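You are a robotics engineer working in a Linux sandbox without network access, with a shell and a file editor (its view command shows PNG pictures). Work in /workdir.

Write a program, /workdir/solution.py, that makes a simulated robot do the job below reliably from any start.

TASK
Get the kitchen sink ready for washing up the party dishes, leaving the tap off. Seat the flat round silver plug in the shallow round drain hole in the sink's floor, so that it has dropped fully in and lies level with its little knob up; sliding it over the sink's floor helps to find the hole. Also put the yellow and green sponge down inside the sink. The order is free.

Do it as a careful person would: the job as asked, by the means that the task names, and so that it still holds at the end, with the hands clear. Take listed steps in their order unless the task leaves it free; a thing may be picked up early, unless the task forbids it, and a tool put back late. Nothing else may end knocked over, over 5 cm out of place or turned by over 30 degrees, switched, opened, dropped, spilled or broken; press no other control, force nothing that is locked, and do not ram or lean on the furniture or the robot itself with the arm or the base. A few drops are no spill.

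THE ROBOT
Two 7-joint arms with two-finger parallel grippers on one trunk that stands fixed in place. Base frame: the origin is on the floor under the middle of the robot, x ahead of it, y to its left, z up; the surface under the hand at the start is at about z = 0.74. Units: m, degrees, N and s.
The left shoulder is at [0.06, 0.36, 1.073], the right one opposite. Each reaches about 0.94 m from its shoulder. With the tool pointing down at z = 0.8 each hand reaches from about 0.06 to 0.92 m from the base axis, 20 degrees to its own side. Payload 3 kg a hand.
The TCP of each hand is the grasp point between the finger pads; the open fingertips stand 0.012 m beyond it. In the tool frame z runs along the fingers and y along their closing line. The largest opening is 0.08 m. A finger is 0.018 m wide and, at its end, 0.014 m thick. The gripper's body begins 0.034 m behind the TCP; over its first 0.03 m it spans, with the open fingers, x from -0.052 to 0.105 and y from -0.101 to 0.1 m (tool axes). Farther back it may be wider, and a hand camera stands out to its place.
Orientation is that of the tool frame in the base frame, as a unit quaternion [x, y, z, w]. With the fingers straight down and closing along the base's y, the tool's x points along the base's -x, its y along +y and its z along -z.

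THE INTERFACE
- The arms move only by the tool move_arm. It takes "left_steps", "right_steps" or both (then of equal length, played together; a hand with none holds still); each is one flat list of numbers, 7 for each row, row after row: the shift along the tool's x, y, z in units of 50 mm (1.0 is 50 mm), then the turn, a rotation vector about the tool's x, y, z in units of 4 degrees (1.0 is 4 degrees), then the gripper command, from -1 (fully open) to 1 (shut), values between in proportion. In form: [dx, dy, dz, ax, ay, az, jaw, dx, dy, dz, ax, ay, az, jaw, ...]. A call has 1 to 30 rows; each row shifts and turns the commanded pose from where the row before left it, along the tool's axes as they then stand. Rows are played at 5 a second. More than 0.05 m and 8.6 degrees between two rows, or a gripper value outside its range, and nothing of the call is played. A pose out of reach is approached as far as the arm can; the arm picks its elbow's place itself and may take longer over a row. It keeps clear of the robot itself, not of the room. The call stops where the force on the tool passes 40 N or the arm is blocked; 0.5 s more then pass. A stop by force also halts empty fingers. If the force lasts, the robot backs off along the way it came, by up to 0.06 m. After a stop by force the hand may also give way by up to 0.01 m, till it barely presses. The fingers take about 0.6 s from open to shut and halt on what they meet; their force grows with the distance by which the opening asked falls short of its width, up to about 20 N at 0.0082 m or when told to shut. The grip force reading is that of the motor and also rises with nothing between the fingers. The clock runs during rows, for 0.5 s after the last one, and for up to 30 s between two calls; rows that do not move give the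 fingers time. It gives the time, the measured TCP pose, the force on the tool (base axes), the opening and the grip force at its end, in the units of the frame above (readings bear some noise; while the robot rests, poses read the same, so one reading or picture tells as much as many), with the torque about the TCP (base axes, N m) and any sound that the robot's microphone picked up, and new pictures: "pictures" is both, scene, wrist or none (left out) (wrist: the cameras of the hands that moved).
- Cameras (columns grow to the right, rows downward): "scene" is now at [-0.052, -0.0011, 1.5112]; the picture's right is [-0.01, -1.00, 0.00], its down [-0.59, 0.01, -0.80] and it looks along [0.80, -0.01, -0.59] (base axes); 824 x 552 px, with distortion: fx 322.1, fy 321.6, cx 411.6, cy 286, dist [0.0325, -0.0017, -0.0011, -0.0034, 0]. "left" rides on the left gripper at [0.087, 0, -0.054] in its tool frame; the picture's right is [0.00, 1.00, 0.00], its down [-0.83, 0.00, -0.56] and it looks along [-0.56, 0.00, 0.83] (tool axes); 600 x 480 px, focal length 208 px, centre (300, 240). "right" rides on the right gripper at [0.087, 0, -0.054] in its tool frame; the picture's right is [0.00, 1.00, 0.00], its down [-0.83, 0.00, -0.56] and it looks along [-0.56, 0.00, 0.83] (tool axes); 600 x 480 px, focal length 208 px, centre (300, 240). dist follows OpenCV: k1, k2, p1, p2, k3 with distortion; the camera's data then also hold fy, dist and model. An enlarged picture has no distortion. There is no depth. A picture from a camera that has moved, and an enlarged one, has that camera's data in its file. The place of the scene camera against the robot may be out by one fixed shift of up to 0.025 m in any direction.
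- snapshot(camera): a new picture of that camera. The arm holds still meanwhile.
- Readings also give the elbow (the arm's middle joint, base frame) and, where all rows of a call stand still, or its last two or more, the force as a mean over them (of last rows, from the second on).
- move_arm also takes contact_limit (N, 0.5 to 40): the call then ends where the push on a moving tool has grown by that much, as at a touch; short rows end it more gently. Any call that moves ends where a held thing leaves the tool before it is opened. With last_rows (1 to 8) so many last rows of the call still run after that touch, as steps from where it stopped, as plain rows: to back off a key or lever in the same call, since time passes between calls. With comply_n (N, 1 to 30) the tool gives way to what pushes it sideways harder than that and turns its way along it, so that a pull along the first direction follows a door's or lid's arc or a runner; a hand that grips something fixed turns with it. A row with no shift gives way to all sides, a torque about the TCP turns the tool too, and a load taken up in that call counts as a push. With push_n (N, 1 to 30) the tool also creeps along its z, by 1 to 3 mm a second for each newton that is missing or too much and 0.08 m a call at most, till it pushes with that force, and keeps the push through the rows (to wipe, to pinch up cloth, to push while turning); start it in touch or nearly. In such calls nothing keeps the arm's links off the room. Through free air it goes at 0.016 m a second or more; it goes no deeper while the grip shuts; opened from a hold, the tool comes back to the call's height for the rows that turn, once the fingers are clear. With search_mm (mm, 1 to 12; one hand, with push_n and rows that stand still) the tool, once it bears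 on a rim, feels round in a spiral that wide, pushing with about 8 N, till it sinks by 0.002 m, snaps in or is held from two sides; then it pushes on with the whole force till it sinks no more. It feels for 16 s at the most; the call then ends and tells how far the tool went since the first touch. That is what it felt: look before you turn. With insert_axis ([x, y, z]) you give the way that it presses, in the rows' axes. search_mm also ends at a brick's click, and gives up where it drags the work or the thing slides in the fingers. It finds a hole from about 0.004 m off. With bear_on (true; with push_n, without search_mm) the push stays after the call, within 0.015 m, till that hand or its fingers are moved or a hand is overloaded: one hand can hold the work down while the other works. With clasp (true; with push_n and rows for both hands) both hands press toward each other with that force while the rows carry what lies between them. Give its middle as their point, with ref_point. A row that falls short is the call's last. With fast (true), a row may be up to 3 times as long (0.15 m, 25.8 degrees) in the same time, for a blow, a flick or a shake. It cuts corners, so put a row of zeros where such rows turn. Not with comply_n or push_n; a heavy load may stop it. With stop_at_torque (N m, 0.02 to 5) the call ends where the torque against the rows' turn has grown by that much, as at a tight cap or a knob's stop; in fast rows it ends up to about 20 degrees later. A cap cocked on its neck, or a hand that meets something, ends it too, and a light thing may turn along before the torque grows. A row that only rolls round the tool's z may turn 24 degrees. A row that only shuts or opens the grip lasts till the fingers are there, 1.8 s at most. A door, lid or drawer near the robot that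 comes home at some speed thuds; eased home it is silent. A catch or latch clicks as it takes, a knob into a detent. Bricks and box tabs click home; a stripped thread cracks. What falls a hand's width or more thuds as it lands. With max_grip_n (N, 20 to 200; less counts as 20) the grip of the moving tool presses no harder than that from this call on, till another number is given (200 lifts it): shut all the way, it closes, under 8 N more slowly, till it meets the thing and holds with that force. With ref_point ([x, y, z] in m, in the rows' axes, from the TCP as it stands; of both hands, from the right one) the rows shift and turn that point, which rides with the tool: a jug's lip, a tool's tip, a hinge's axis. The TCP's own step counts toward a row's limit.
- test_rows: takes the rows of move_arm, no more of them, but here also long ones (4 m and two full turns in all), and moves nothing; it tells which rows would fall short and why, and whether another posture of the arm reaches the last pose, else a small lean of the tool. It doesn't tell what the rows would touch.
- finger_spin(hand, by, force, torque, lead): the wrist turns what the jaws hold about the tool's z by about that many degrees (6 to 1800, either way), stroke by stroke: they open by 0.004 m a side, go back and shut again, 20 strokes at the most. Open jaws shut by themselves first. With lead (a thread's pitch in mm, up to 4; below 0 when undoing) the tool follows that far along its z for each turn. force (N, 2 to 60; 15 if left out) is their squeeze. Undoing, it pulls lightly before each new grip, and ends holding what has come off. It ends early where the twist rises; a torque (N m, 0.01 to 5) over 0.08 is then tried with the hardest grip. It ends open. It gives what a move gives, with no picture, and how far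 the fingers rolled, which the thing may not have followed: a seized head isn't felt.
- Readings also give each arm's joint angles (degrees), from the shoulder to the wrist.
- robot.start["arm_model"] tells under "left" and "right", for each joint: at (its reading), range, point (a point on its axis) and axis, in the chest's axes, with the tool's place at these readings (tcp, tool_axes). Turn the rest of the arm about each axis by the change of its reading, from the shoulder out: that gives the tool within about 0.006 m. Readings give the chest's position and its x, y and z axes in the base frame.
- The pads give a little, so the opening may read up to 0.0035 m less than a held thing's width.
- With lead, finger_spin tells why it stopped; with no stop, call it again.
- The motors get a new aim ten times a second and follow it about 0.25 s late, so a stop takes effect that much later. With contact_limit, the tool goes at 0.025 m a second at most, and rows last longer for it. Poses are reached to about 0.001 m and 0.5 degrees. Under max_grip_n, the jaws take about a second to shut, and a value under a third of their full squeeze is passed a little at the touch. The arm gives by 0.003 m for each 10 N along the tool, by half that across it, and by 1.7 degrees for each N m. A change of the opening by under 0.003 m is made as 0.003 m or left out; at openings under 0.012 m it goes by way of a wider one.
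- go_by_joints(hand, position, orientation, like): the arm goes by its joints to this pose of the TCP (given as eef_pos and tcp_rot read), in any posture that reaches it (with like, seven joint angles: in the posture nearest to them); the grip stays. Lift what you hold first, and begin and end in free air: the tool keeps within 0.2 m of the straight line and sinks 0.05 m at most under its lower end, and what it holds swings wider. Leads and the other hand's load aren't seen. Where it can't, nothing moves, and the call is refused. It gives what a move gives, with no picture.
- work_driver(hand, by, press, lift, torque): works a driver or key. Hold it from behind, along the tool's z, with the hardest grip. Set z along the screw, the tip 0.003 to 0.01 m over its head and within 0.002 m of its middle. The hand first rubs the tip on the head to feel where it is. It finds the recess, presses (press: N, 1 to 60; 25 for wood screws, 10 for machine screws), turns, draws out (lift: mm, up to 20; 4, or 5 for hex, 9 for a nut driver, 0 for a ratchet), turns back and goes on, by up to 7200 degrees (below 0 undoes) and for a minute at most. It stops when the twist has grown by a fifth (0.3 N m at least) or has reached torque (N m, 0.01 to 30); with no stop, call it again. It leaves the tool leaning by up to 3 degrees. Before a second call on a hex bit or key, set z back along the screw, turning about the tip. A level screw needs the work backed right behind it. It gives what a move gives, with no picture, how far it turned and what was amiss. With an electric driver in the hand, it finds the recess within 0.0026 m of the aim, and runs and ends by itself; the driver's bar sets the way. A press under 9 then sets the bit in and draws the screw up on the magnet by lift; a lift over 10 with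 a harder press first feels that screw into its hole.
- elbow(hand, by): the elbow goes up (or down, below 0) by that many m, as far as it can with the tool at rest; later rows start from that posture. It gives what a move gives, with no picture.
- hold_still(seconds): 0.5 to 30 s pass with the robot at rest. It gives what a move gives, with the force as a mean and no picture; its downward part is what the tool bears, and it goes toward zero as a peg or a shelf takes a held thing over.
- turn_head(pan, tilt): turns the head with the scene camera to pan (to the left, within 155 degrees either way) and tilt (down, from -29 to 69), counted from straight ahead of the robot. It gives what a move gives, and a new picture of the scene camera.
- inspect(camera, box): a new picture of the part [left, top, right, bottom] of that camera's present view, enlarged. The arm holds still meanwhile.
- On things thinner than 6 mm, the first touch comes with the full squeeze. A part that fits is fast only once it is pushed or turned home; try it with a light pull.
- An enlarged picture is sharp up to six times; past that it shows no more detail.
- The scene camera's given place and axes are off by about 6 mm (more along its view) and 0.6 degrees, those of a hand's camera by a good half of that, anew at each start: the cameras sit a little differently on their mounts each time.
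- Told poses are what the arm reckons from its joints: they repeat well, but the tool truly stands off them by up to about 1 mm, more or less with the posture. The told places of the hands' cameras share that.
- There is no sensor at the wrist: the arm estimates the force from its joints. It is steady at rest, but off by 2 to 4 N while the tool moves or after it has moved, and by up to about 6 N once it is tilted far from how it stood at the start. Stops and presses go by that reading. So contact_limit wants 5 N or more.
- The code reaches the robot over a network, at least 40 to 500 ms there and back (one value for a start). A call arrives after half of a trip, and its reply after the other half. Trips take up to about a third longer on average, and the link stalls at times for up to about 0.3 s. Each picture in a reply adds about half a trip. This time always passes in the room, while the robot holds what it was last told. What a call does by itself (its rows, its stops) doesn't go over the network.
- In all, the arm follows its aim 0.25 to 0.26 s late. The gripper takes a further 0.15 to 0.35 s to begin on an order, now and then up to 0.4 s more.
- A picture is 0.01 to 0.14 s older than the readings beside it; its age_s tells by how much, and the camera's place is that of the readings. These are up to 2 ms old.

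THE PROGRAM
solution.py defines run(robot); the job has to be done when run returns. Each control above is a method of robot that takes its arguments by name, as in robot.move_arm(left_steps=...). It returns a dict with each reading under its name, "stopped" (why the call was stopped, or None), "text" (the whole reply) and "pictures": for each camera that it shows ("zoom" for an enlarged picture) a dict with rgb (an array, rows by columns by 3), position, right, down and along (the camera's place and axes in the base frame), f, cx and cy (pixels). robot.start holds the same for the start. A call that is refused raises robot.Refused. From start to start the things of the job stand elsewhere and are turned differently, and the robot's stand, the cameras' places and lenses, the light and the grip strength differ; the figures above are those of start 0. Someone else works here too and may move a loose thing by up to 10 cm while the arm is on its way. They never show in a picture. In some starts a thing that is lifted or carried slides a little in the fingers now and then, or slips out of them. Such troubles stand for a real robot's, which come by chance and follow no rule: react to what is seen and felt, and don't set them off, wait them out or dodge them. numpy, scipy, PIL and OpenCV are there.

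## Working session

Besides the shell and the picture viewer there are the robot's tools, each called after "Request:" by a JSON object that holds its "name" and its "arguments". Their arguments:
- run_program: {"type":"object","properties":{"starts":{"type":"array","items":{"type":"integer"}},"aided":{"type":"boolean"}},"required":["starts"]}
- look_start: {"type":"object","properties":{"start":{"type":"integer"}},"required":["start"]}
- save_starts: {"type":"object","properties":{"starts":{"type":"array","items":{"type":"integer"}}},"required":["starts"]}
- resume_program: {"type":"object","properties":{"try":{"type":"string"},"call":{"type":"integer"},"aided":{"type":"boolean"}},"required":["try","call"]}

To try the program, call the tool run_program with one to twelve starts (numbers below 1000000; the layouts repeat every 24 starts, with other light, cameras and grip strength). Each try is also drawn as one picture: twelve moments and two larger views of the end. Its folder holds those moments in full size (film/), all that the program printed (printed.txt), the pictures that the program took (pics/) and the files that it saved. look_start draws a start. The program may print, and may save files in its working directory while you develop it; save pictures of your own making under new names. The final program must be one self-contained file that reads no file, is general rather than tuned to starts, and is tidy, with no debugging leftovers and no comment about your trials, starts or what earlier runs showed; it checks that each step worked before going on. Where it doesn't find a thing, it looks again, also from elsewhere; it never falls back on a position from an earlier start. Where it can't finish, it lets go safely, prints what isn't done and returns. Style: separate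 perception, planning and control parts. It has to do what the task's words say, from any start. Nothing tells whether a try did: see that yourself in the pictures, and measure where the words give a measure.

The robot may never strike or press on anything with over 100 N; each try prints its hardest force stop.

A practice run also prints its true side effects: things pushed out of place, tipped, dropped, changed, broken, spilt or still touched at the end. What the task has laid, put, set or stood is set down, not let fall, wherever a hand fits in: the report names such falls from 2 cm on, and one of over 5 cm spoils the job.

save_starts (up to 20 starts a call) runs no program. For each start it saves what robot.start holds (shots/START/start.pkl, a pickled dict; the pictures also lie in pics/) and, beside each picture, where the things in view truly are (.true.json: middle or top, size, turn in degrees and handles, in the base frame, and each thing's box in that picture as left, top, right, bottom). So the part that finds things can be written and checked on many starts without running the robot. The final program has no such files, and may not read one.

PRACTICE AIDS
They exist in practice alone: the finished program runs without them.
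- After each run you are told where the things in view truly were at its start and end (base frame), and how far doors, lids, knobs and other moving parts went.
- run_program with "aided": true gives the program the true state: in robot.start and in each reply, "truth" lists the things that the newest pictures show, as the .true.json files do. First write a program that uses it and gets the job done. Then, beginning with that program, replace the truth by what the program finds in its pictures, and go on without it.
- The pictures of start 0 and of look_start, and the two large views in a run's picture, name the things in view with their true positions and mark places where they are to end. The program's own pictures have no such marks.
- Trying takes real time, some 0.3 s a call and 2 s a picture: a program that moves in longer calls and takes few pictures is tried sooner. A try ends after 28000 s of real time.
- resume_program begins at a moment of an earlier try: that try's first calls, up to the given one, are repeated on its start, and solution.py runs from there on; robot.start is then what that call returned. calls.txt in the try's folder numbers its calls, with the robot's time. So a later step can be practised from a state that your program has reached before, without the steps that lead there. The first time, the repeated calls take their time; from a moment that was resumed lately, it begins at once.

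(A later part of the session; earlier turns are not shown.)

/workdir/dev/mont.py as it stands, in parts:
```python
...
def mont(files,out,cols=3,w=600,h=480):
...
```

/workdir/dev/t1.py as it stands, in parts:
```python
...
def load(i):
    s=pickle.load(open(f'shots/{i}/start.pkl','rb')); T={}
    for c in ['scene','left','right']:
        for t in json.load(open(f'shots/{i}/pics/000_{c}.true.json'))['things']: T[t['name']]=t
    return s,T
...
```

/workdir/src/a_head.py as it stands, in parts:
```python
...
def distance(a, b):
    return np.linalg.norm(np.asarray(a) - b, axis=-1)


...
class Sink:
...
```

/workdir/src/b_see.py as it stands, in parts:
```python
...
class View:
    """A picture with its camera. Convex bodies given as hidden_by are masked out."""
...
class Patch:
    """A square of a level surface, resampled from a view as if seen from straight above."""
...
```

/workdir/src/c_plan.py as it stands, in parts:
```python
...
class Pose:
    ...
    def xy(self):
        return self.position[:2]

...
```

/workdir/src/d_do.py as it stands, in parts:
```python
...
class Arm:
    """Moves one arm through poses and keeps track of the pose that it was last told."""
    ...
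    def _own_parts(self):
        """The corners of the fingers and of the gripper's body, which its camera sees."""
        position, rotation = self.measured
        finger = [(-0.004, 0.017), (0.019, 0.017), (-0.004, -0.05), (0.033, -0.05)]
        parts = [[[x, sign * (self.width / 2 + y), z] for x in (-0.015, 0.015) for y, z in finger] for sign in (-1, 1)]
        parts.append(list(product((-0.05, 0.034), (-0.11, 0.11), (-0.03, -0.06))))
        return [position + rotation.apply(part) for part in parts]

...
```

```bash
cd /workdir && cat runs/013_start13/printed.txt | cut -c1-200 | head -120; cat dev/mont.py; cat dev/lay.py | head -30; python3 dev/lay.py
```

```text
  #1 t3.0 l rows 12  -> [0.3598, 0.42, 1.2693] w 0.0800 F [2.0, 0.2, 1.3] 
  #2 t5.2 r rows 8  -> [0.3596, -0.4196, 1.2698] w 0.0800 F [-0.5, 1.8, -0.5] 
    see plug top [0.703  0.0322] err ([8.0, -22.8], 0, 0.027) true [0.695, 0.055, 0.923] 0 None
    see sponge top [0.5432 0.1311] err ([3.2, -23.9], 0, 0.032) true [0.54, 0.155, 0.926] None 0.942
  #4 t12.0 r rows 17  -> [0.7628, -0.3696, 1.0011] w 0.0800 F [0.5, -0.5, 0.1] 
    see drain [ 0.8245 -0.3393] err [1.5 0.7]
    see plug bowl [ 0.8196 -0.3399] err None true [0.695, 0.055, 0.923] 0 None
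  #7 t16.7 r rows 17  -> [0.6286, 0.0118, 1.1991] w 0.0800 F [0.0, -0.3, -1.9] 
    see plug top [0.6953 0.0535] err ([0.3, -1.5], 0, 0.027) true [0.695, 0.055, 0.923] 0 None
    see sponge top [0.539  0.1565] err ([-1.0, 1.5], 0, 0.032) true [0.54, 0.155, 0.926] None 0.942
MOVE plug right grip final [0.695 0.055 0.93 ] y138 p0 -> [ 0.822 -0.34   0.76 ] y136 p0 gaps 0.047 0.050
  #10 t21.6 r rows 15  -> [0.6418, 0.0201, 1.1991] w 0.0800 F [-0.1, -0.1, -0.5] 
  #11 t31.1 r rows 22 12 -> [0.6966, 0.056, 0.9907] w 0.0800 F [0.8, -0.6, -0.7] 
  #13 t32.9 r rows 5  -> [0.6968, 0.0557, 1.0302] w 0.0800 F [1.0, 0.2, -1.2] 
Trying the plug again: it is no longer where it was seen.
  #14 t37.6 r rows 20  -> [0.6295, 0.0116, 1.2013] w 0.0800 F [-0.7, 0.7, -1.1] 
    see plug top [0.6657 0.1438] err ([-1.3, 0.8], 0, 0.027) true [0.667, 0.143, 0.923] 0 None
    see sponge top [0.5387 0.1566] err ([-1.3, 1.6], 0, 0.032) true [0.54, 0.155, 0.926] None 0.942
MOVE plug right grip final [0.667 0.143 0.93 ] y40 p0 -> [ 0.822 -0.34   0.76 ] y46 p0 gaps 0.047 0.050
  #17 t39.4 r rows 2  -> [0.5957, 0.0826, 1.2014] w 0.0800 F [0.9, -0.7, -0.1] 
  #18 t49.4 r rows 24 12 -> [0.6691, 0.1443, 0.9903] w 0.0800 F [0.2, 0.2, -0.7] 
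    see plug top [0.6683 0.1421] err ([1.3, -0.9], 0, 0.027) true [0.667, 0.143, 0.923] 0 None
  #20 t50.9 r rows 3  -> [0.6691, 0.1447, 0.9653] w 0.0800 F [1.6, -0.9, -1.1] 
  #21 t52.6 r rows 3 12 -> [0.669, 0.1447, 0.9375] w 0.0800 F [-0.8, 0.0, 0.7] 
    see plug top None err None true [0.667, 0.143, 0.923] 0 None
  #23 t54.1 r rows 1  -> [0.6691, 0.1444, 0.9367] w 0.0400 F [0.2, 0.1, 0.0] 
  #24 t54.9 r rows 1  -> [0.669, 0.1444, 0.9367] w 0.0400 F [0.1, 0.1, 0.1] 
  #25 t56.4 r rows 4 6 -> [0.6693, 0.1447, 0.9286] w 0.0400 F [-1.1, -1.7, 1.7] 
  #26 t57.6 r rows 1  -> [0.6694, 0.1449, 0.9288] w 0.0200 F [0.9, -0.8, 2.7] 
  #27 t58.9 r rows 3  -> [0.6674, 0.1433, 0.9523] w 0.0200 F [-0.3, 0.5, -0.4] 
  #28 t63.3 r rows 18  -> [0.8218, -0.3402, 0.7829] w 0.0200 F [-0.5, -0.8, -1.3] 
  #29 t66.1 r rows 11 6 -> [0.8219, -0.3402, 0.7587] w 0.0200 F [-0.2, 0.0, 0.3] stopped in row 11 (right hand): the force on the tool changed by as much as was asked; the
  #30 t67.4 r rows 2 6 -> [0.8218, -0.3401, 0.7586] w 0.0200 F [-0.4, 0.0, 0.4] stopped in row 2 (right hand): the force on the tool changed by as much as was asked; the 
    see drain [ 0.8225 -0.3383] err [-0.5  1.7]
    see plug bowl [ 0.8122 -0.347 ] err ([-7.8, -5.0], 0, 0.027) true [0.82, -0.342, 0.754] 0 None
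  #32 t68.7 r rows 2  -> [0.8247, -0.3385, 0.7587] w 0.0200 F [0.2, 0.1, -0.1] 
    see drain [ 0.8224 -0.3384] err [-0.6  1.6]
    see plug bowl [ 0.8196 -0.3396] err ([-3.4, 0.4], 0, 0.027) true [0.823, -0.34, 0.754] 0 None
  #34 t70.1 r rows 2 12 -> [0.8249, -0.3384, 0.7586] w 0.0200 F [-3.4, -0.2, 7.5] 
  #35 t71.9 r rows 1  -> [0.8247, -0.3383, 0.7586] w 0.0800 F [1.0, 0.2, -1.0] 
  #36 t73.5 r rows 5  -> [0.8241, -0.3385, 0.7937] w 0.0800 F [-0.3, -1.1, -1.0] 
  #37 t74.3 r rows 1  -> [0.8256, -0.3386, 0.7984] w 0.0800 F [-0.7, 0.5, -1.5] 
  #38 t78.0 r rows 15  -> [0.7622, -0.3408, 0.9998] w 0.0800 F [0.6, -1.1, 0.1] 
    see drain [ 0.824  -0.3396] err [1.  0.4]
    see plug bowl [ 0.8215 -0.3419] err ([-1.5, -1.9], 0, 0.027) true [0.823, -0.34, 0.753] 0 None
  #41 t83.3 r rows 20  -> [0.4858, 0.0959, 1.1999] w 0.0800 F [0.8, -2.8, -0.7] 
    see sponge top [0.5397 0.1546] err ([-0.3, -0.4], 0, 0.032) true [0.54, 0.155, 0.926] None 0.942
MOVE sponge right grip final [0.54  0.155 0.929] y100 p0 -> [ 0.795 -0.471  0.759] y-74 p0 gaps 0.046 0.033
  #44 t86.1 r rows 8  -> [0.5325, 0.147, 1.2002] w 0.0800 F [-0.9, -0.1, 0.8] 
  #45 t95.1 r rows 22 12 -> [0.5395, 0.1548, 0.9888] w 0.0800 F [-1.1, -1.0, -0.8] 
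    see sponge top [0.5392 0.157 ] err ([-0.8, 2.0], 0, 0.032) true [0.54, 0.155, 0.926] None 0.942
  #47 t96.6 r rows 3  -> [0.5394, 0.1549, 0.964] w 0.0800 F [0.0, -0.2, 0.4] 
  #48 t98.6 r rows 4 12 -> [0.5396, 0.155, 0.929] w 0.0800 F [-2.3, 0.4, 0.5] 
    see sponge top [0.536  0.1468] err ([-4.0, -8.2], 66, 0.032) true [0.54, 0.155, 0.926] None 0.942
  #50 t101.7 r rows 1  -> [0.5398, 0.1549, 0.9294] w 0.0168 F [-1.4, 1.1, 1.0] 
  #51 t102.9 r rows 3  -> [0.5394, 0.1549, 0.9539] w 0.0168 F [-0.1, -1.8, -1.1] 
  #52 t109.7 r rows 30  -> [0.7969, -0.4693, 0.7829] w 0.0168 F [0.4, -0.5, -1.0] 
  #53 t112.8 r rows 11 6 -> [0.7973, -0.4693, 0.7577] w 0.0168 F [0.3, -0.7, 3.0] stopped in row 11 (right hand): the force on the tool changed by as much as was asked; the
  #54 t113.8 r rows 2 6 -> [0.7963, -0.4698, 0.7566] w 0.0168 F [0.6, 1.1, 7.3] 
  #55 t116.2 r rows 1  -> [0.7961, -0.4699, 0.7571] w 0.0798 F [0.4, -0.3, -1.3] 
  #56 t117.8 r rows 5  -> [0.7945, -0.4708, 0.7921] w 0.0798 F [-0.4, 0.9, -0.4] 
  #57 t118.6 r rows 1  -> [0.796, -0.4702, 0.7963] w 0.0798 F [1.3, -0.1, -0.6] 
  #58 t123.5 r rows 21  -> [0.7649, -0.3404, 1.0005] w 0.0798 F [-1.5, 0.3, 0.0] 
    see drain [ 0.8241 -0.34  ] err [1.1 0. ]
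    see plug bowl [ 0.8204 -0.3418] err ([-2.6, -1.8], 0, 0.027) true [0.823, -0.34, 0.753] 0 None
    see sponge bowl [ 0.7954 -0.4725] err ([-0.6, -2.5], 0, 0.032) true [0.796, -0.47, 0.756] None 0.772
  #61 t125.0 r rows 1  -> [0.7649, -0.3404, 1.0003] w 0.0798 F [-1.4, 0.2, 0.3] 
    see drain [ 0.8243 -0.3398] err [1.3 0.2]
    see plug bowl [ 0.8202 -0.3421] err ([-2.8, -2.1], 0, 0.027) true [0.823, -0.34, 0.753] 0 None
    see sponge bowl [ 0.7956 -0.4725] err ([-0.4, -2.5], 0, 0.032) true [0.796, -0.47, 0.756] None 0.772
  #64 t129.7 r rows 17  -> [0.3624, -0.4185, 1.2717] w 0.0798 F [-0.3, 0.1, 0.5] 
  #65 t130.5 r rows 1  -> [0.3595, -0.4199, 1.2705] w 0.0798 F [-0.4, -1.2, -0.2] 
The plug is seated in the drain and the sponge lies in the sink.
import cv2,numpy as np,sys
def mont(files,out,cols=3,w=600,h=480):
    ims=[]
    for f in files:
        im=cv2.imread(f) if isinstance(f,str) else f
        s=min(w/im.shape[1],h/im.shape[0]); im=cv2.resize(im,None,fx=s,fy=s,interpolation=cv2.INTER_AREA if s<1 else cv2.INTER_CUBIC)
        t=np.zeros((h,w,3),np.uint8); t[:im.shape[0],:im.shape[1]]=im[:h,:w]
        if isinstance(f,str): cv2.putText(t,'/'.join(f.split('/')[-3::2]),(4,14),0,0.45,(0,0,255),1)
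        ims.append(t)
    while len(ims)%cols: ims.append(np.zeros((h,w,3),np.uint8))
    cv2.imwrite(out,np.vstack([np.hstack(ims[i:i+cols]) for i in range(0,len(ims),cols)]))
if __name__=='__main__':
    a=sys.argv[1:]; cols=3; w=600
    if a[0].isdigit(): cols=int(a.pop(0))
    if a[0].isdigit(): w=int(a.pop(0))
    mont(a,'/tmp/m.png',cols,w,w*4//5)
import pickle,json,sys,numpy as np
for i in range(24):
    s=pickle.load(open(f'shots/{i}/start.pkl','rb'))
    T={}
    for c in ['scene','left','right']:
        for t in json.load(open(f'shots/{i}/pics/000_{c}.true.json'))['things']: T[t['name']]=t
    p=np.array(T['plug']['centre']); sp=np.array(T['sponge']['centre']); k=np.array(T['sink bowl inside']['top']); a=np.radians(T['sink bowl inside']['yaw']+90)
    U=np.array([np.cos(a),np.sin(a),0]); V=np.array([-U[1],U[0],0])
    c=np.array(T['sponge']['corners'])[:,:2]; e=[c[1]-c[0],c[2]-c[1]]; e=max(e,key=np.linalg.norm); yaw=(np.degrees(np.arctan2(e[1],e[0]))+90)%180-90
    def r(p): return 'rL %.2f rR %.2f'%(np.hypot(p[0]-0.06,p[1]-0.36),np.hypot(p[0]-0.06,p[1]+0.36))
    print(i,'sink',k[:2],int(np.degrees(a)),'plug',p[:2],'uv %.2f %.2f'%((p-k)@U,(p-k)@V),r(p),'| sponge',sp[:2],'%4d'%yaw,'uv %.2f %.2f'%((sp-k)@U,(sp-k)@V),r(sp),'d %.2f'%np.linalg.norm((p-sp)[:2]))
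0 sink [ 0.793 -0.29 ] 0 plug [0.815 0.141] uv 0.02 0.43 rL 0.79 rR 0.91 | sponge [0.682 0.1  ]  -12 uv -0.11 0.39 rL 0.67 rR 0.77 d 0.14
1 sink [ 0.793 -0.39 ] 0 plug [0.597 0.01 ] uv -0.20 0.40 rL 0.64 rR 0.65 | sponge [0.693 0.14 ]   47 uv -0.10 0.53 rL 0.67 rR 0.81 d 0.16
2 sink [ 0.793 -0.34 ] 0 plug [ 0.522 -0.03 ] uv -0.27 0.31 rL 0.60 rR 0.57 | sponge [0.581 0.155]  -23 uv -0.21 0.49 rL 0.56 rR 0.73 d 0.19
3 sink [ 0.793 -0.39 ] 0 plug [ 0.63  -0.008] uv -0.16 0.38 rL 0.68 rR 0.67 | sponge [ 0.77  -0.077]   60 uv -0.02 0.31 rL 0.83 rR 0.76 d 0.16
4 sink [ 0.793 -0.29 ] 0 plug [0.822 0.079] uv 0.03 0.37 rL 0.81 rR 0.88 | sponge [0.767 0.3  ]   27 uv -0.03 0.59 rL 0.71 rR 0.97 d 0.23
5 sink [ 0.793 -0.34 ] 0 plug [0.659 0.056] uv -0.13 0.40 rL 0.67 rR 0.73 | sponge [0.692 0.245]  -86 uv -0.10 0.58 rL 0.64 rR 0.87 d 0.19
6 sink [ 0.793 -0.39 ] 0 plug [0.649 0.158] uv -0.14 0.55 rL 0.62 rR 0.78 | sponge [ 0.575 -0.008]   82 uv -0.22 0.38 rL 0.63 rR 0.62 d 0.18
7 sink [0.801 0.32 ] 45 plug [0.458 0.489] uv -0.12 0.36 rL 0.42 rR 0.94 | sponge [0.3   0.499]    8 uv -0.23 0.48 rL 0.28 rR 0.89 d 0.16
8 sink [ 0.793 -0.39 ] 0 plug [0.784 0.097] uv -0.01 0.49 rL 0.77 rR 0.86 | sponge [0.614 0.119]  -74 uv -0.18 0.51 rL 0.60 rR 0.73 d 0.17
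9 sink [ 0.793 -0.29 ] 0 plug [0.835 0.157] uv 0.04 0.45 rL 0.80 rR 0.93 | sponge [0.551 0.288]  -40 uv -0.24 0.58 rL 0.50 rR 0.81 d 0.31
10 sink [ 0.793 -0.34 ] 0 plug [0.677 0.239] uv -0.12 0.58 rL 0.63 rR 0.86 | sponge [0.566 0.185]   65 uv -0.23 0.53 rL 0.54 rR 0.74 d 0.12
11 sink [ 0.793 -0.29 ] 0 plug [0.729 0.037] uv -0.06 0.33 rL 0.74 rR 0.78 | sponge [0.553 0.229]   82 uv -0.24 0.52 rL 0.51 rR 0.77 d 0.26
12 sink [ 0.793 -0.34 ] 0 plug [0.566 0.134] uv -0.23 0.47 rL 0.55 rR 0.71 | sponge [0.751 0.128]  -45 uv -0.04 0.47 rL 0.73 rR 0.85 d 0.19
13 sink [ 0.793 -0.34 ] 0 plug [0.695 0.055] uv -0.10 0.40 rL 0.70 rR 0.76 | sponge [0.54  0.155]  -80 uv -0.25 0.49 rL 0.52 rR 0.70 d 0.18
14 sink [ 0.793 -0.29 ] 0 plug [0.656 0.048] uv -0.14 0.34 rL 0.67 rR 0.72 | sponge [0.763 0.124]  -84 uv -0.03 0.41 rL 0.74 rR 0.85 d 0.13
15 sink [ 0.793 -0.34 ] 0 plug [0.588 0.079] uv -0.21 0.42 rL 0.60 rR 0.69 | sponge [0.638 0.222]   48 uv -0.16 0.56 rL 0.59 rR 0.82 d 0.15
16 sink [ 0.793 -0.39 ] 0 plug [ 0.762 -0.011] uv -0.03 0.38 rL 0.79 rR 0.78 | sponge [ 0.558 -0.04 ]  -32 uv -0.23 0.35 rL 0.64 rR 0.59 d 0.21
17 sink [ 0.793 -0.34 ] 0 plug [0.758 0.111] uv -0.04 0.45 rL 0.74 rR 0.84 | sponge [0.61 0.13]  -12 uv -0.18 0.47 rL 0.60 rR 0.74 d 0.15
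18 sink [ 0.793 -0.39 ] 0 plug [ 0.931 -0.047] uv 0.14 0.34 rL 0.96 rR 0.93 | sponge [0.778 0.208]  -66 uv -0.02 0.60 rL 0.73 rR 0.92 d 0.30
19 sink [ 0.793 -0.39 ] 0 plug [0.657 0.135] uv -0.14 0.53 rL 0.64 rR 0.78 | sponge [ 0.681 -0.059]  -13 uv -0.11 0.33 rL 0.75 rR 0.69 d 0.20
20 sink [ 0.793 -0.39 ] 0 plug [ 0.612 -0.006] uv -0.18 0.38 rL 0.66 rR 0.66 | sponge [0.709 0.13 ]  -23 uv -0.08 0.52 rL 0.69 rR 0.81 d 0.17
21 sink [ 0.793 -0.39 ] 0 plug [0.622 0.021] uv -0.17 0.41 rL 0.66 rR 0.68 | sponge [0.83  0.201]   66 uv 0.04 0.59 rL 0.79 rR 0.95 d 0.28
22 sink [ 0.793 -0.34 ] 0 plug [ 0.645 -0.021] uv -0.15 0.32 rL 0.70 rR 0.68 | sponge [0.689 0.239]  -40 uv -0.10 0.58 rL 0.64 rR 0.87 d 0.26
23 sink [ 0.793 -0.34 ] 0 plug [ 0.824 -0.034] uv 0.03 0.31 rL 0.86 rR 0.83 | sponge [0.523 0.042]    1 uv -0.27 0.38 rL 0.56 rR 0.61 d 0.31
```

```bash
cd /workdir && P=runs/013_start18/pics; Q=runs/013_start13/pics; ls $Q | grep png | tr '\n' ' '; python3 dev/mont.py 3 600 $P/006_right.png $P/007_zoom.png $P/066_zoom.png $(ls $Q/*zoom.png | head -3)
```

```text
000_left.png 000_right.png 000_scene.png 004_scene.png 007_right.png 008_zoom.png 010_right.png 016_right.png 020_right.png 025_right.png 028_right.png 039_right.png 042_right.png 049_right.png 050_zoom.png 053_right.png 058_right.png 061_right.png 075_right.png 076_zoom.png 078_right.png 079_zoom.png 
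```

View /tmp/m.png

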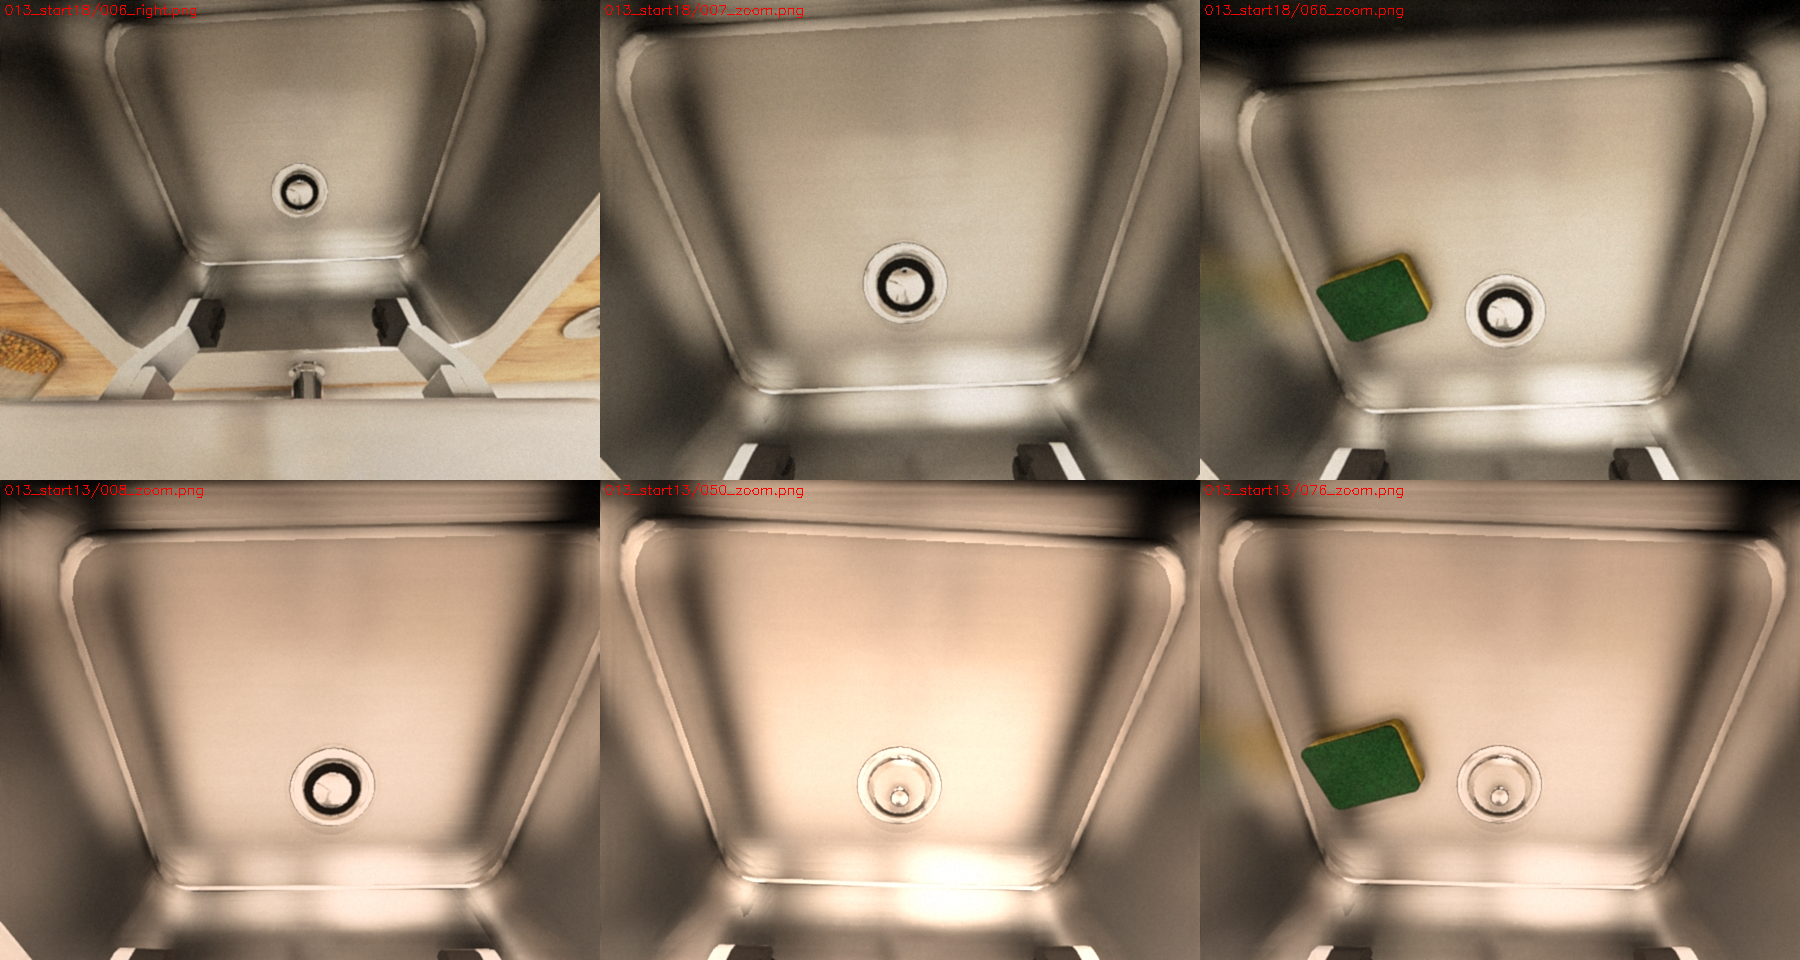

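```bash
cd /workdir && cat > dev/logs.py <<'EOF'
"""Load the logged views of a run: yields (entry, View, file)"""
import pickle,glob,json,os,sys,numpy as np,cv2
sys.path.insert(0,'/workdir')
import importlib
def S():
    src=''.join(open('/workdir/src/'+f).read() for f in ('a_head.py','b_see.py','c_plan.py','d_do.py'))
    import types; m=types.ModuleType('sol'); sys.modules['sol']=m; exec(compile(src,'sol','exec'),m.__dict__); return m
sol=S()
from scipy.spatial.transform import Rotation
def entries(run):
    L=pickle.load(open(run+'/log.pkl','rb'))
    files=sorted(f for f in glob.glob(run+'/pics/*.png') if not os.path.basename(f).startswith('000_'))
    if len(files)!=len(L): print('mismatch',run,len(files),len(L)); files=files[-len(L):]
    for e,f in zip(L,files):
        e['file']=f; yield e
def view(e):
    pic=dict(e['pic']); pic['rgb']=cv2.imread(e['file'])[...,::-1]
    side=e['src'] if e['src'] in('left','right') else None
    parts=()
    if side:
        class R: start=e['read']
        a=sol.Arm(R,side); parts=a._own_parts()
    return sol.View(pic,parts)
def runs(pat='*'):
    return [r for r in sorted(glob.glob('/workdir/runs/'+pat)) if os.path.exists(r+'/log.pkl')]
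if __name__=='__main__':
    for r in runs(sys.argv[1]):
        for e in entries(r):
            s=e['src']; rd=e['read']
            print(e['file'][14:],[(c[0],c[5]) for c in e['calls']], s in('left','right') and (rd[s+'_eef_pos'],rd[s+'_gripper_width']))
EOF
python3 dev/logs.py '01[13]*' | grep -v scene | cut -c1-170 | grep -E "True" | head -70
```

```text
011_start0/pics/008_zoom.png [('drain', True), ('plug', True), ('sponge', True)] ([0.7555, -0.2805, 0.9997], 0.08)
011_start0/pics/133_zoom.png [('drain', True), ('plug', True), ('sponge', True)] ([0.7654, -0.2902, 1.0005], 0.0792)
011_start0/pics/136_zoom.png [('drain', True), ('plug', True), ('sponge', True)] ([0.7625, -0.2912, 1.0003], 0.0792)
011_start0/pics/158_zoom.png [('drain', True), ('plug', True), ('sponge', True)] ([0.7629, -0.2912, 1.0002], 0.08)
011_start0/pics/161_right.png [('plug', True)] ([0.7053, -0.1558, 0.8196], 0.08)
011_start0/pics/173_zoom.png [('drain', True), ('plug', True), ('sponge', True)] ([0.7615, -0.2906, 1.0008], 0.08)
011_start0/pics/177_right.png [('plug', True)] ([0.704, -0.144, 0.82], 0.08)
011_start0/pics/208_zoom.png [('drain', True), ('plug', True), ('sponge', True)] ([0.7632, -0.2913, 1.0], 0.0796)
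011_start0/pics/211_zoom.png [('drain', True), ('plug', True), ('sponge', True)] ([0.7631, -0.2913, 0.9998], 0.0796)
011_start0/pics/214_zoom.png [('drain', True), ('plug', True), ('sponge', True)] ([0.7631, -0.2913, 0.9998], 0.0796)
011_start0/pics/217_right.png [('plug', True)] ([0.7033, -0.1439, 0.8208], 0.0796)
011_start0/pics/229_zoom.png [('drain', True), ('plug', True), ('sponge', True)] ([0.7633, -0.2904, 0.9992], 0.08)
011_start0/pics/232_right.png [('plug', True)] ([0.7031, -0.1441, 0.8192], 0.08)
011_start0/pics/244_zoom.png [('drain', True), ('plug', True), ('sponge', True)] ([0.7609, -0.2903, 0.9996], 0.08)
011_start0/pics/248_right.png [('plug', True)] ([0.7008, -0.1422, 0.8199], 0.08)
011_start0/pics/259_zoom.png [('drain', True), ('plug', True), ('sponge', True)] ([0.7621, -0.2906, 1.0005], 0.08)
011_start0/pics/263_right.png [('plug', True)] ([0.7006, -0.1439, 0.8196], 0.08)
011_start0/pics/274_zoom.png [('drain', True), ('plug', True), ('sponge', True)] ([0.7635, -0.291, 0.9997], 0.08)
011_start0/pics/278_right.png [('plug', True)] ([0.6987, -0.1426, 0.8194], 0.08)
011_start0/pics/289_zoom.png [('drain', True), ('plug', True), ('sponge', True)] ([0.7636, -0.2908, 0.9994], 0.08)
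011_start0/pics/293_right.png [('plug', True)] ([0.6985, -0.1419, 0.8191], 0.08)
011_start0/pics/304_zoom.png [('drain', True), ('plug', True), ('sponge', True)] ([0.7633, -0.2912, 0.9994], 0.08)
011_start0/pics/307_right.png [('plug', True)] ([0.6977, -0.1411, 0.819], 0.08)
011_start0/pics/319_zoom.png [('drain', True), ('plug', True), ('sponge', True)] ([0.7611, -0.291, 0.9997], 0.08)
011_start0/pics/322_right.png [('plug', True)] ([0.6953, -0.1404, 0.8194], 0.08)
011_start0/pics/334_zoom.png [('drain', True), ('plug', True), ('sponge', True)] ([0.7635, -0.2928, 0.9991], 0.08)
011_start0/pics/337_right.png [('plug', True)] ([0.6947, -0.1407, 0.8201], 0.08)
011_start0/pics/349_zoom.png [('drain', True), ('plug', True), ('sponge', True)] ([0.7607, -0.2905, 1.0002], 0.08)
011_start0/pics/352_right.png [('plug', True)] ([0.693, -0.1395, 0.82], 0.08)
011_start0/pics/364_zoom.png [('drain', True), ('plug', True), ('sponge', True)] ([0.7629, -0.2903, 0.9995], 0.0796)
013_start13/pics/008_zoom.png [('drain', True), ('plug', True), ('sponge', True)] ([0.7628, -0.3696, 1.0011], 0.08)
013_start13/pics/039_right.png [('drain', True), ('plug', True)] ([0.8218, -0.3401, 0.7586], 0.02)
013_start13/pics/042_right.png [('drain', True), ('plug', True)] ([0.8247, -0.3385, 0.7587], 0.02)
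013_start13/pics/050_zoom.png [('drain', True), ('plug', True), ('sponge', True)] ([0.7622, -0.3408, 0.9998], 0.08)
013_start13/pics/076_zoom.png [('drain', True), ('plug', True), ('sponge', True)] ([0.7649, -0.3404, 1.0005], 0.0798)
013_start13/pics/079_zoom.png [('drain', True), ('plug', True), ('sponge', True)] ([0.7649, -0.3404, 1.0003], 0.0798)
013_start18/pics/007_zoom.png [('drain', True), ('plug', True), ('sponge', True)] ([0.7907, -0.3911, 0.9987], 0.0799)
013_start18/pics/066_zoom.png [('drain', True), ('plug', True), ('sponge', True)] ([0.7606, -0.3932, 1.0012], 0.0796)
013_start18/pics/070_zoom.png [('drain', True), ('plug', True), ('sponge', True)] ([0.762, -0.3917, 1.0012], 0.0796)
013_start18/pics/084_zoom.png [('drain', True), ('plug', True), ('sponge', True)] ([0.7622, -0.3913, 1.0018], 0.0796)
013_start22/pics/008_zoom.png [('drain', True), ('plug', True), ('sponge', True)] ([0.7493, -0.3348, 0.9995], 0.08)
013_start22/pics/057_zoom.png [('drain', True), ('plug', True), ('sponge', True)] ([0.7612, -0.3413, 0.9998], 0.08)
013_start22/pics/081_right.png [('drain', True), ('plug', True)] ([0.8223, -0.3399, 0.7596], 0.0201)
013_start22/pics/089_zoom.png [('drain', True), ('plug', True), ('sponge', True)] ([0.7634, -0.3407, 1.0006], 0.08)
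013_start22/pics/136_zoom.png [('drain', True), ('plug', True), ('sponge', True)] ([0.7638, -0.3401, 0.9993], 0.08)
013_start22/pics/139_zoom.png [('drain', True), ('plug', True), ('sponge', True)] ([0.7639, -0.3401, 0.9992], 0.08)
013_start7/pics/008_zoom.png [('drain', True), ('plug', True), ('sponge', True)] ([0.7786, 0.2872, 1.0009], 0.08)
013_start7/pics/032_left.png [('drain', True), ('plug', True)] ([0.8239, 0.3405, 0.7589], 0.0192)
013_start7/pics/034_left.png [('drain', True), ('plug', True)] ([0.8217, 0.3411, 0.7589], 0.0192)
013_start7/pics/043_zoom.png [('drain', True), ('plug', True), ('sponge', True)] ([0.7822, 0.299, 1.0003], 0.08)
013_start7/pics/089_zoom.png [('drain', True), ('plug', True), ('sponge', True)] ([0.7782, 0.2998, 0.9995], 0.0797)
013_start7/pics/092_zoom.png [('drain', True), ('plug', True), ('sponge', True)] ([0.7783, 0.2998, 0.9997], 0.0797)
```

```bash
cd /workdir && R=runs; python3 dev/mont.py 3 600 $R/013_start13/pics/039_right.png $R/013_start22/pics/081_right.png $R/013_start7/pics/032_left.png $R/013_start13/pics/025_right.png $R/013_start13/pics/020_right.png $R/011_start0/pics/161_right.png $R/011_start0/pics/133_zoom.png $R/013_start22/pics/089_zoom.png $R/013_start7/pics/089_zoom.png
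```

```text
(no output)
```

View /tmp/m.png

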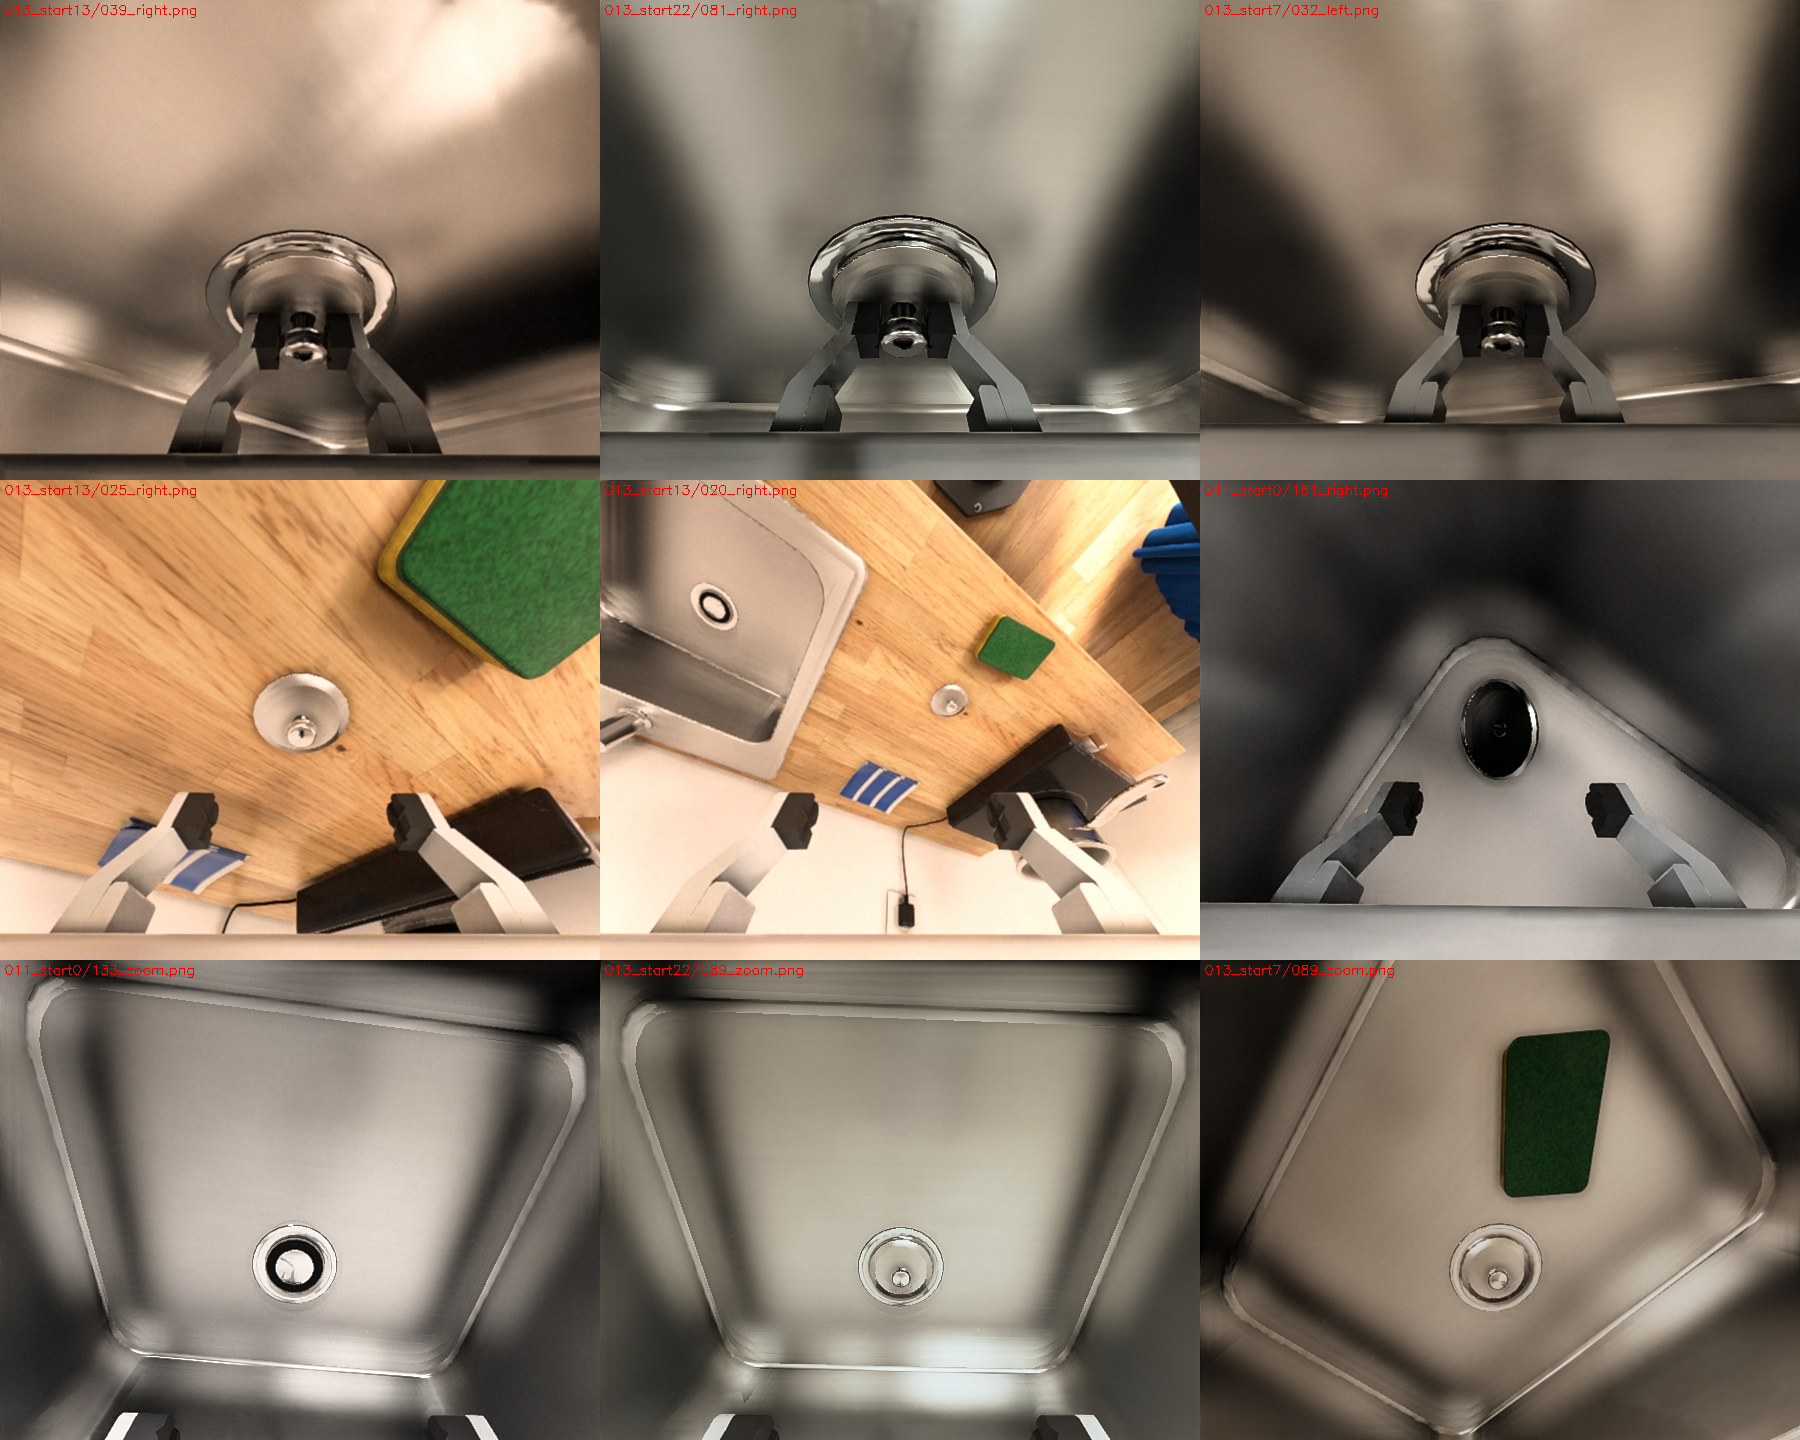

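```bash
cd /workdir && cat > dev/t5.py <<'EOF'
import sys; sys.path.insert(0,'dev')
from logs import *
from mont import mont
ims=[]
for r in runs(sys.argv[1]):
    for e in entries(r):
        if not any(c[0]=='drain' for c in e['calls']): continue
        t=e['truth'].get('plug'); 
        c=[c for c in e['calls'] if c[0]=='drain'][0]; sink=sol.Sink(c[1],c[2])
        if not t or sol.distance(t['centre'][:2],sink.drain)>0.03: continue
        v=view(e); p=sol.Patch(v,sink.drain,0.06,sol.FLOOR_Z+0.003,0.0003)
        im=np.uint8(p.rgb[...,::-1]).copy(); im[~p.seen]//=2
        def px(xy): return tuple(np.int32(np.round((np.array(xy)-p.xy[0,0])[::-1]/p.cell)))
        cv2.drawMarker(im,px(t['centre'][:2]),(0,0,255),0,12); 
        ims.append(im)
print(e['truth'].get('kitchen sink plug hole'))
mont(ims[:12],'/tmp/m.png',4,400,400)
EOF
python3 dev/t5.py '013*'
```

```text
{'name': 'kitchen sink plug hole', 'top': [0.822, 0.342, 0.74], 'size': [0.024, 0.024], 'yaw': -45.0}
```

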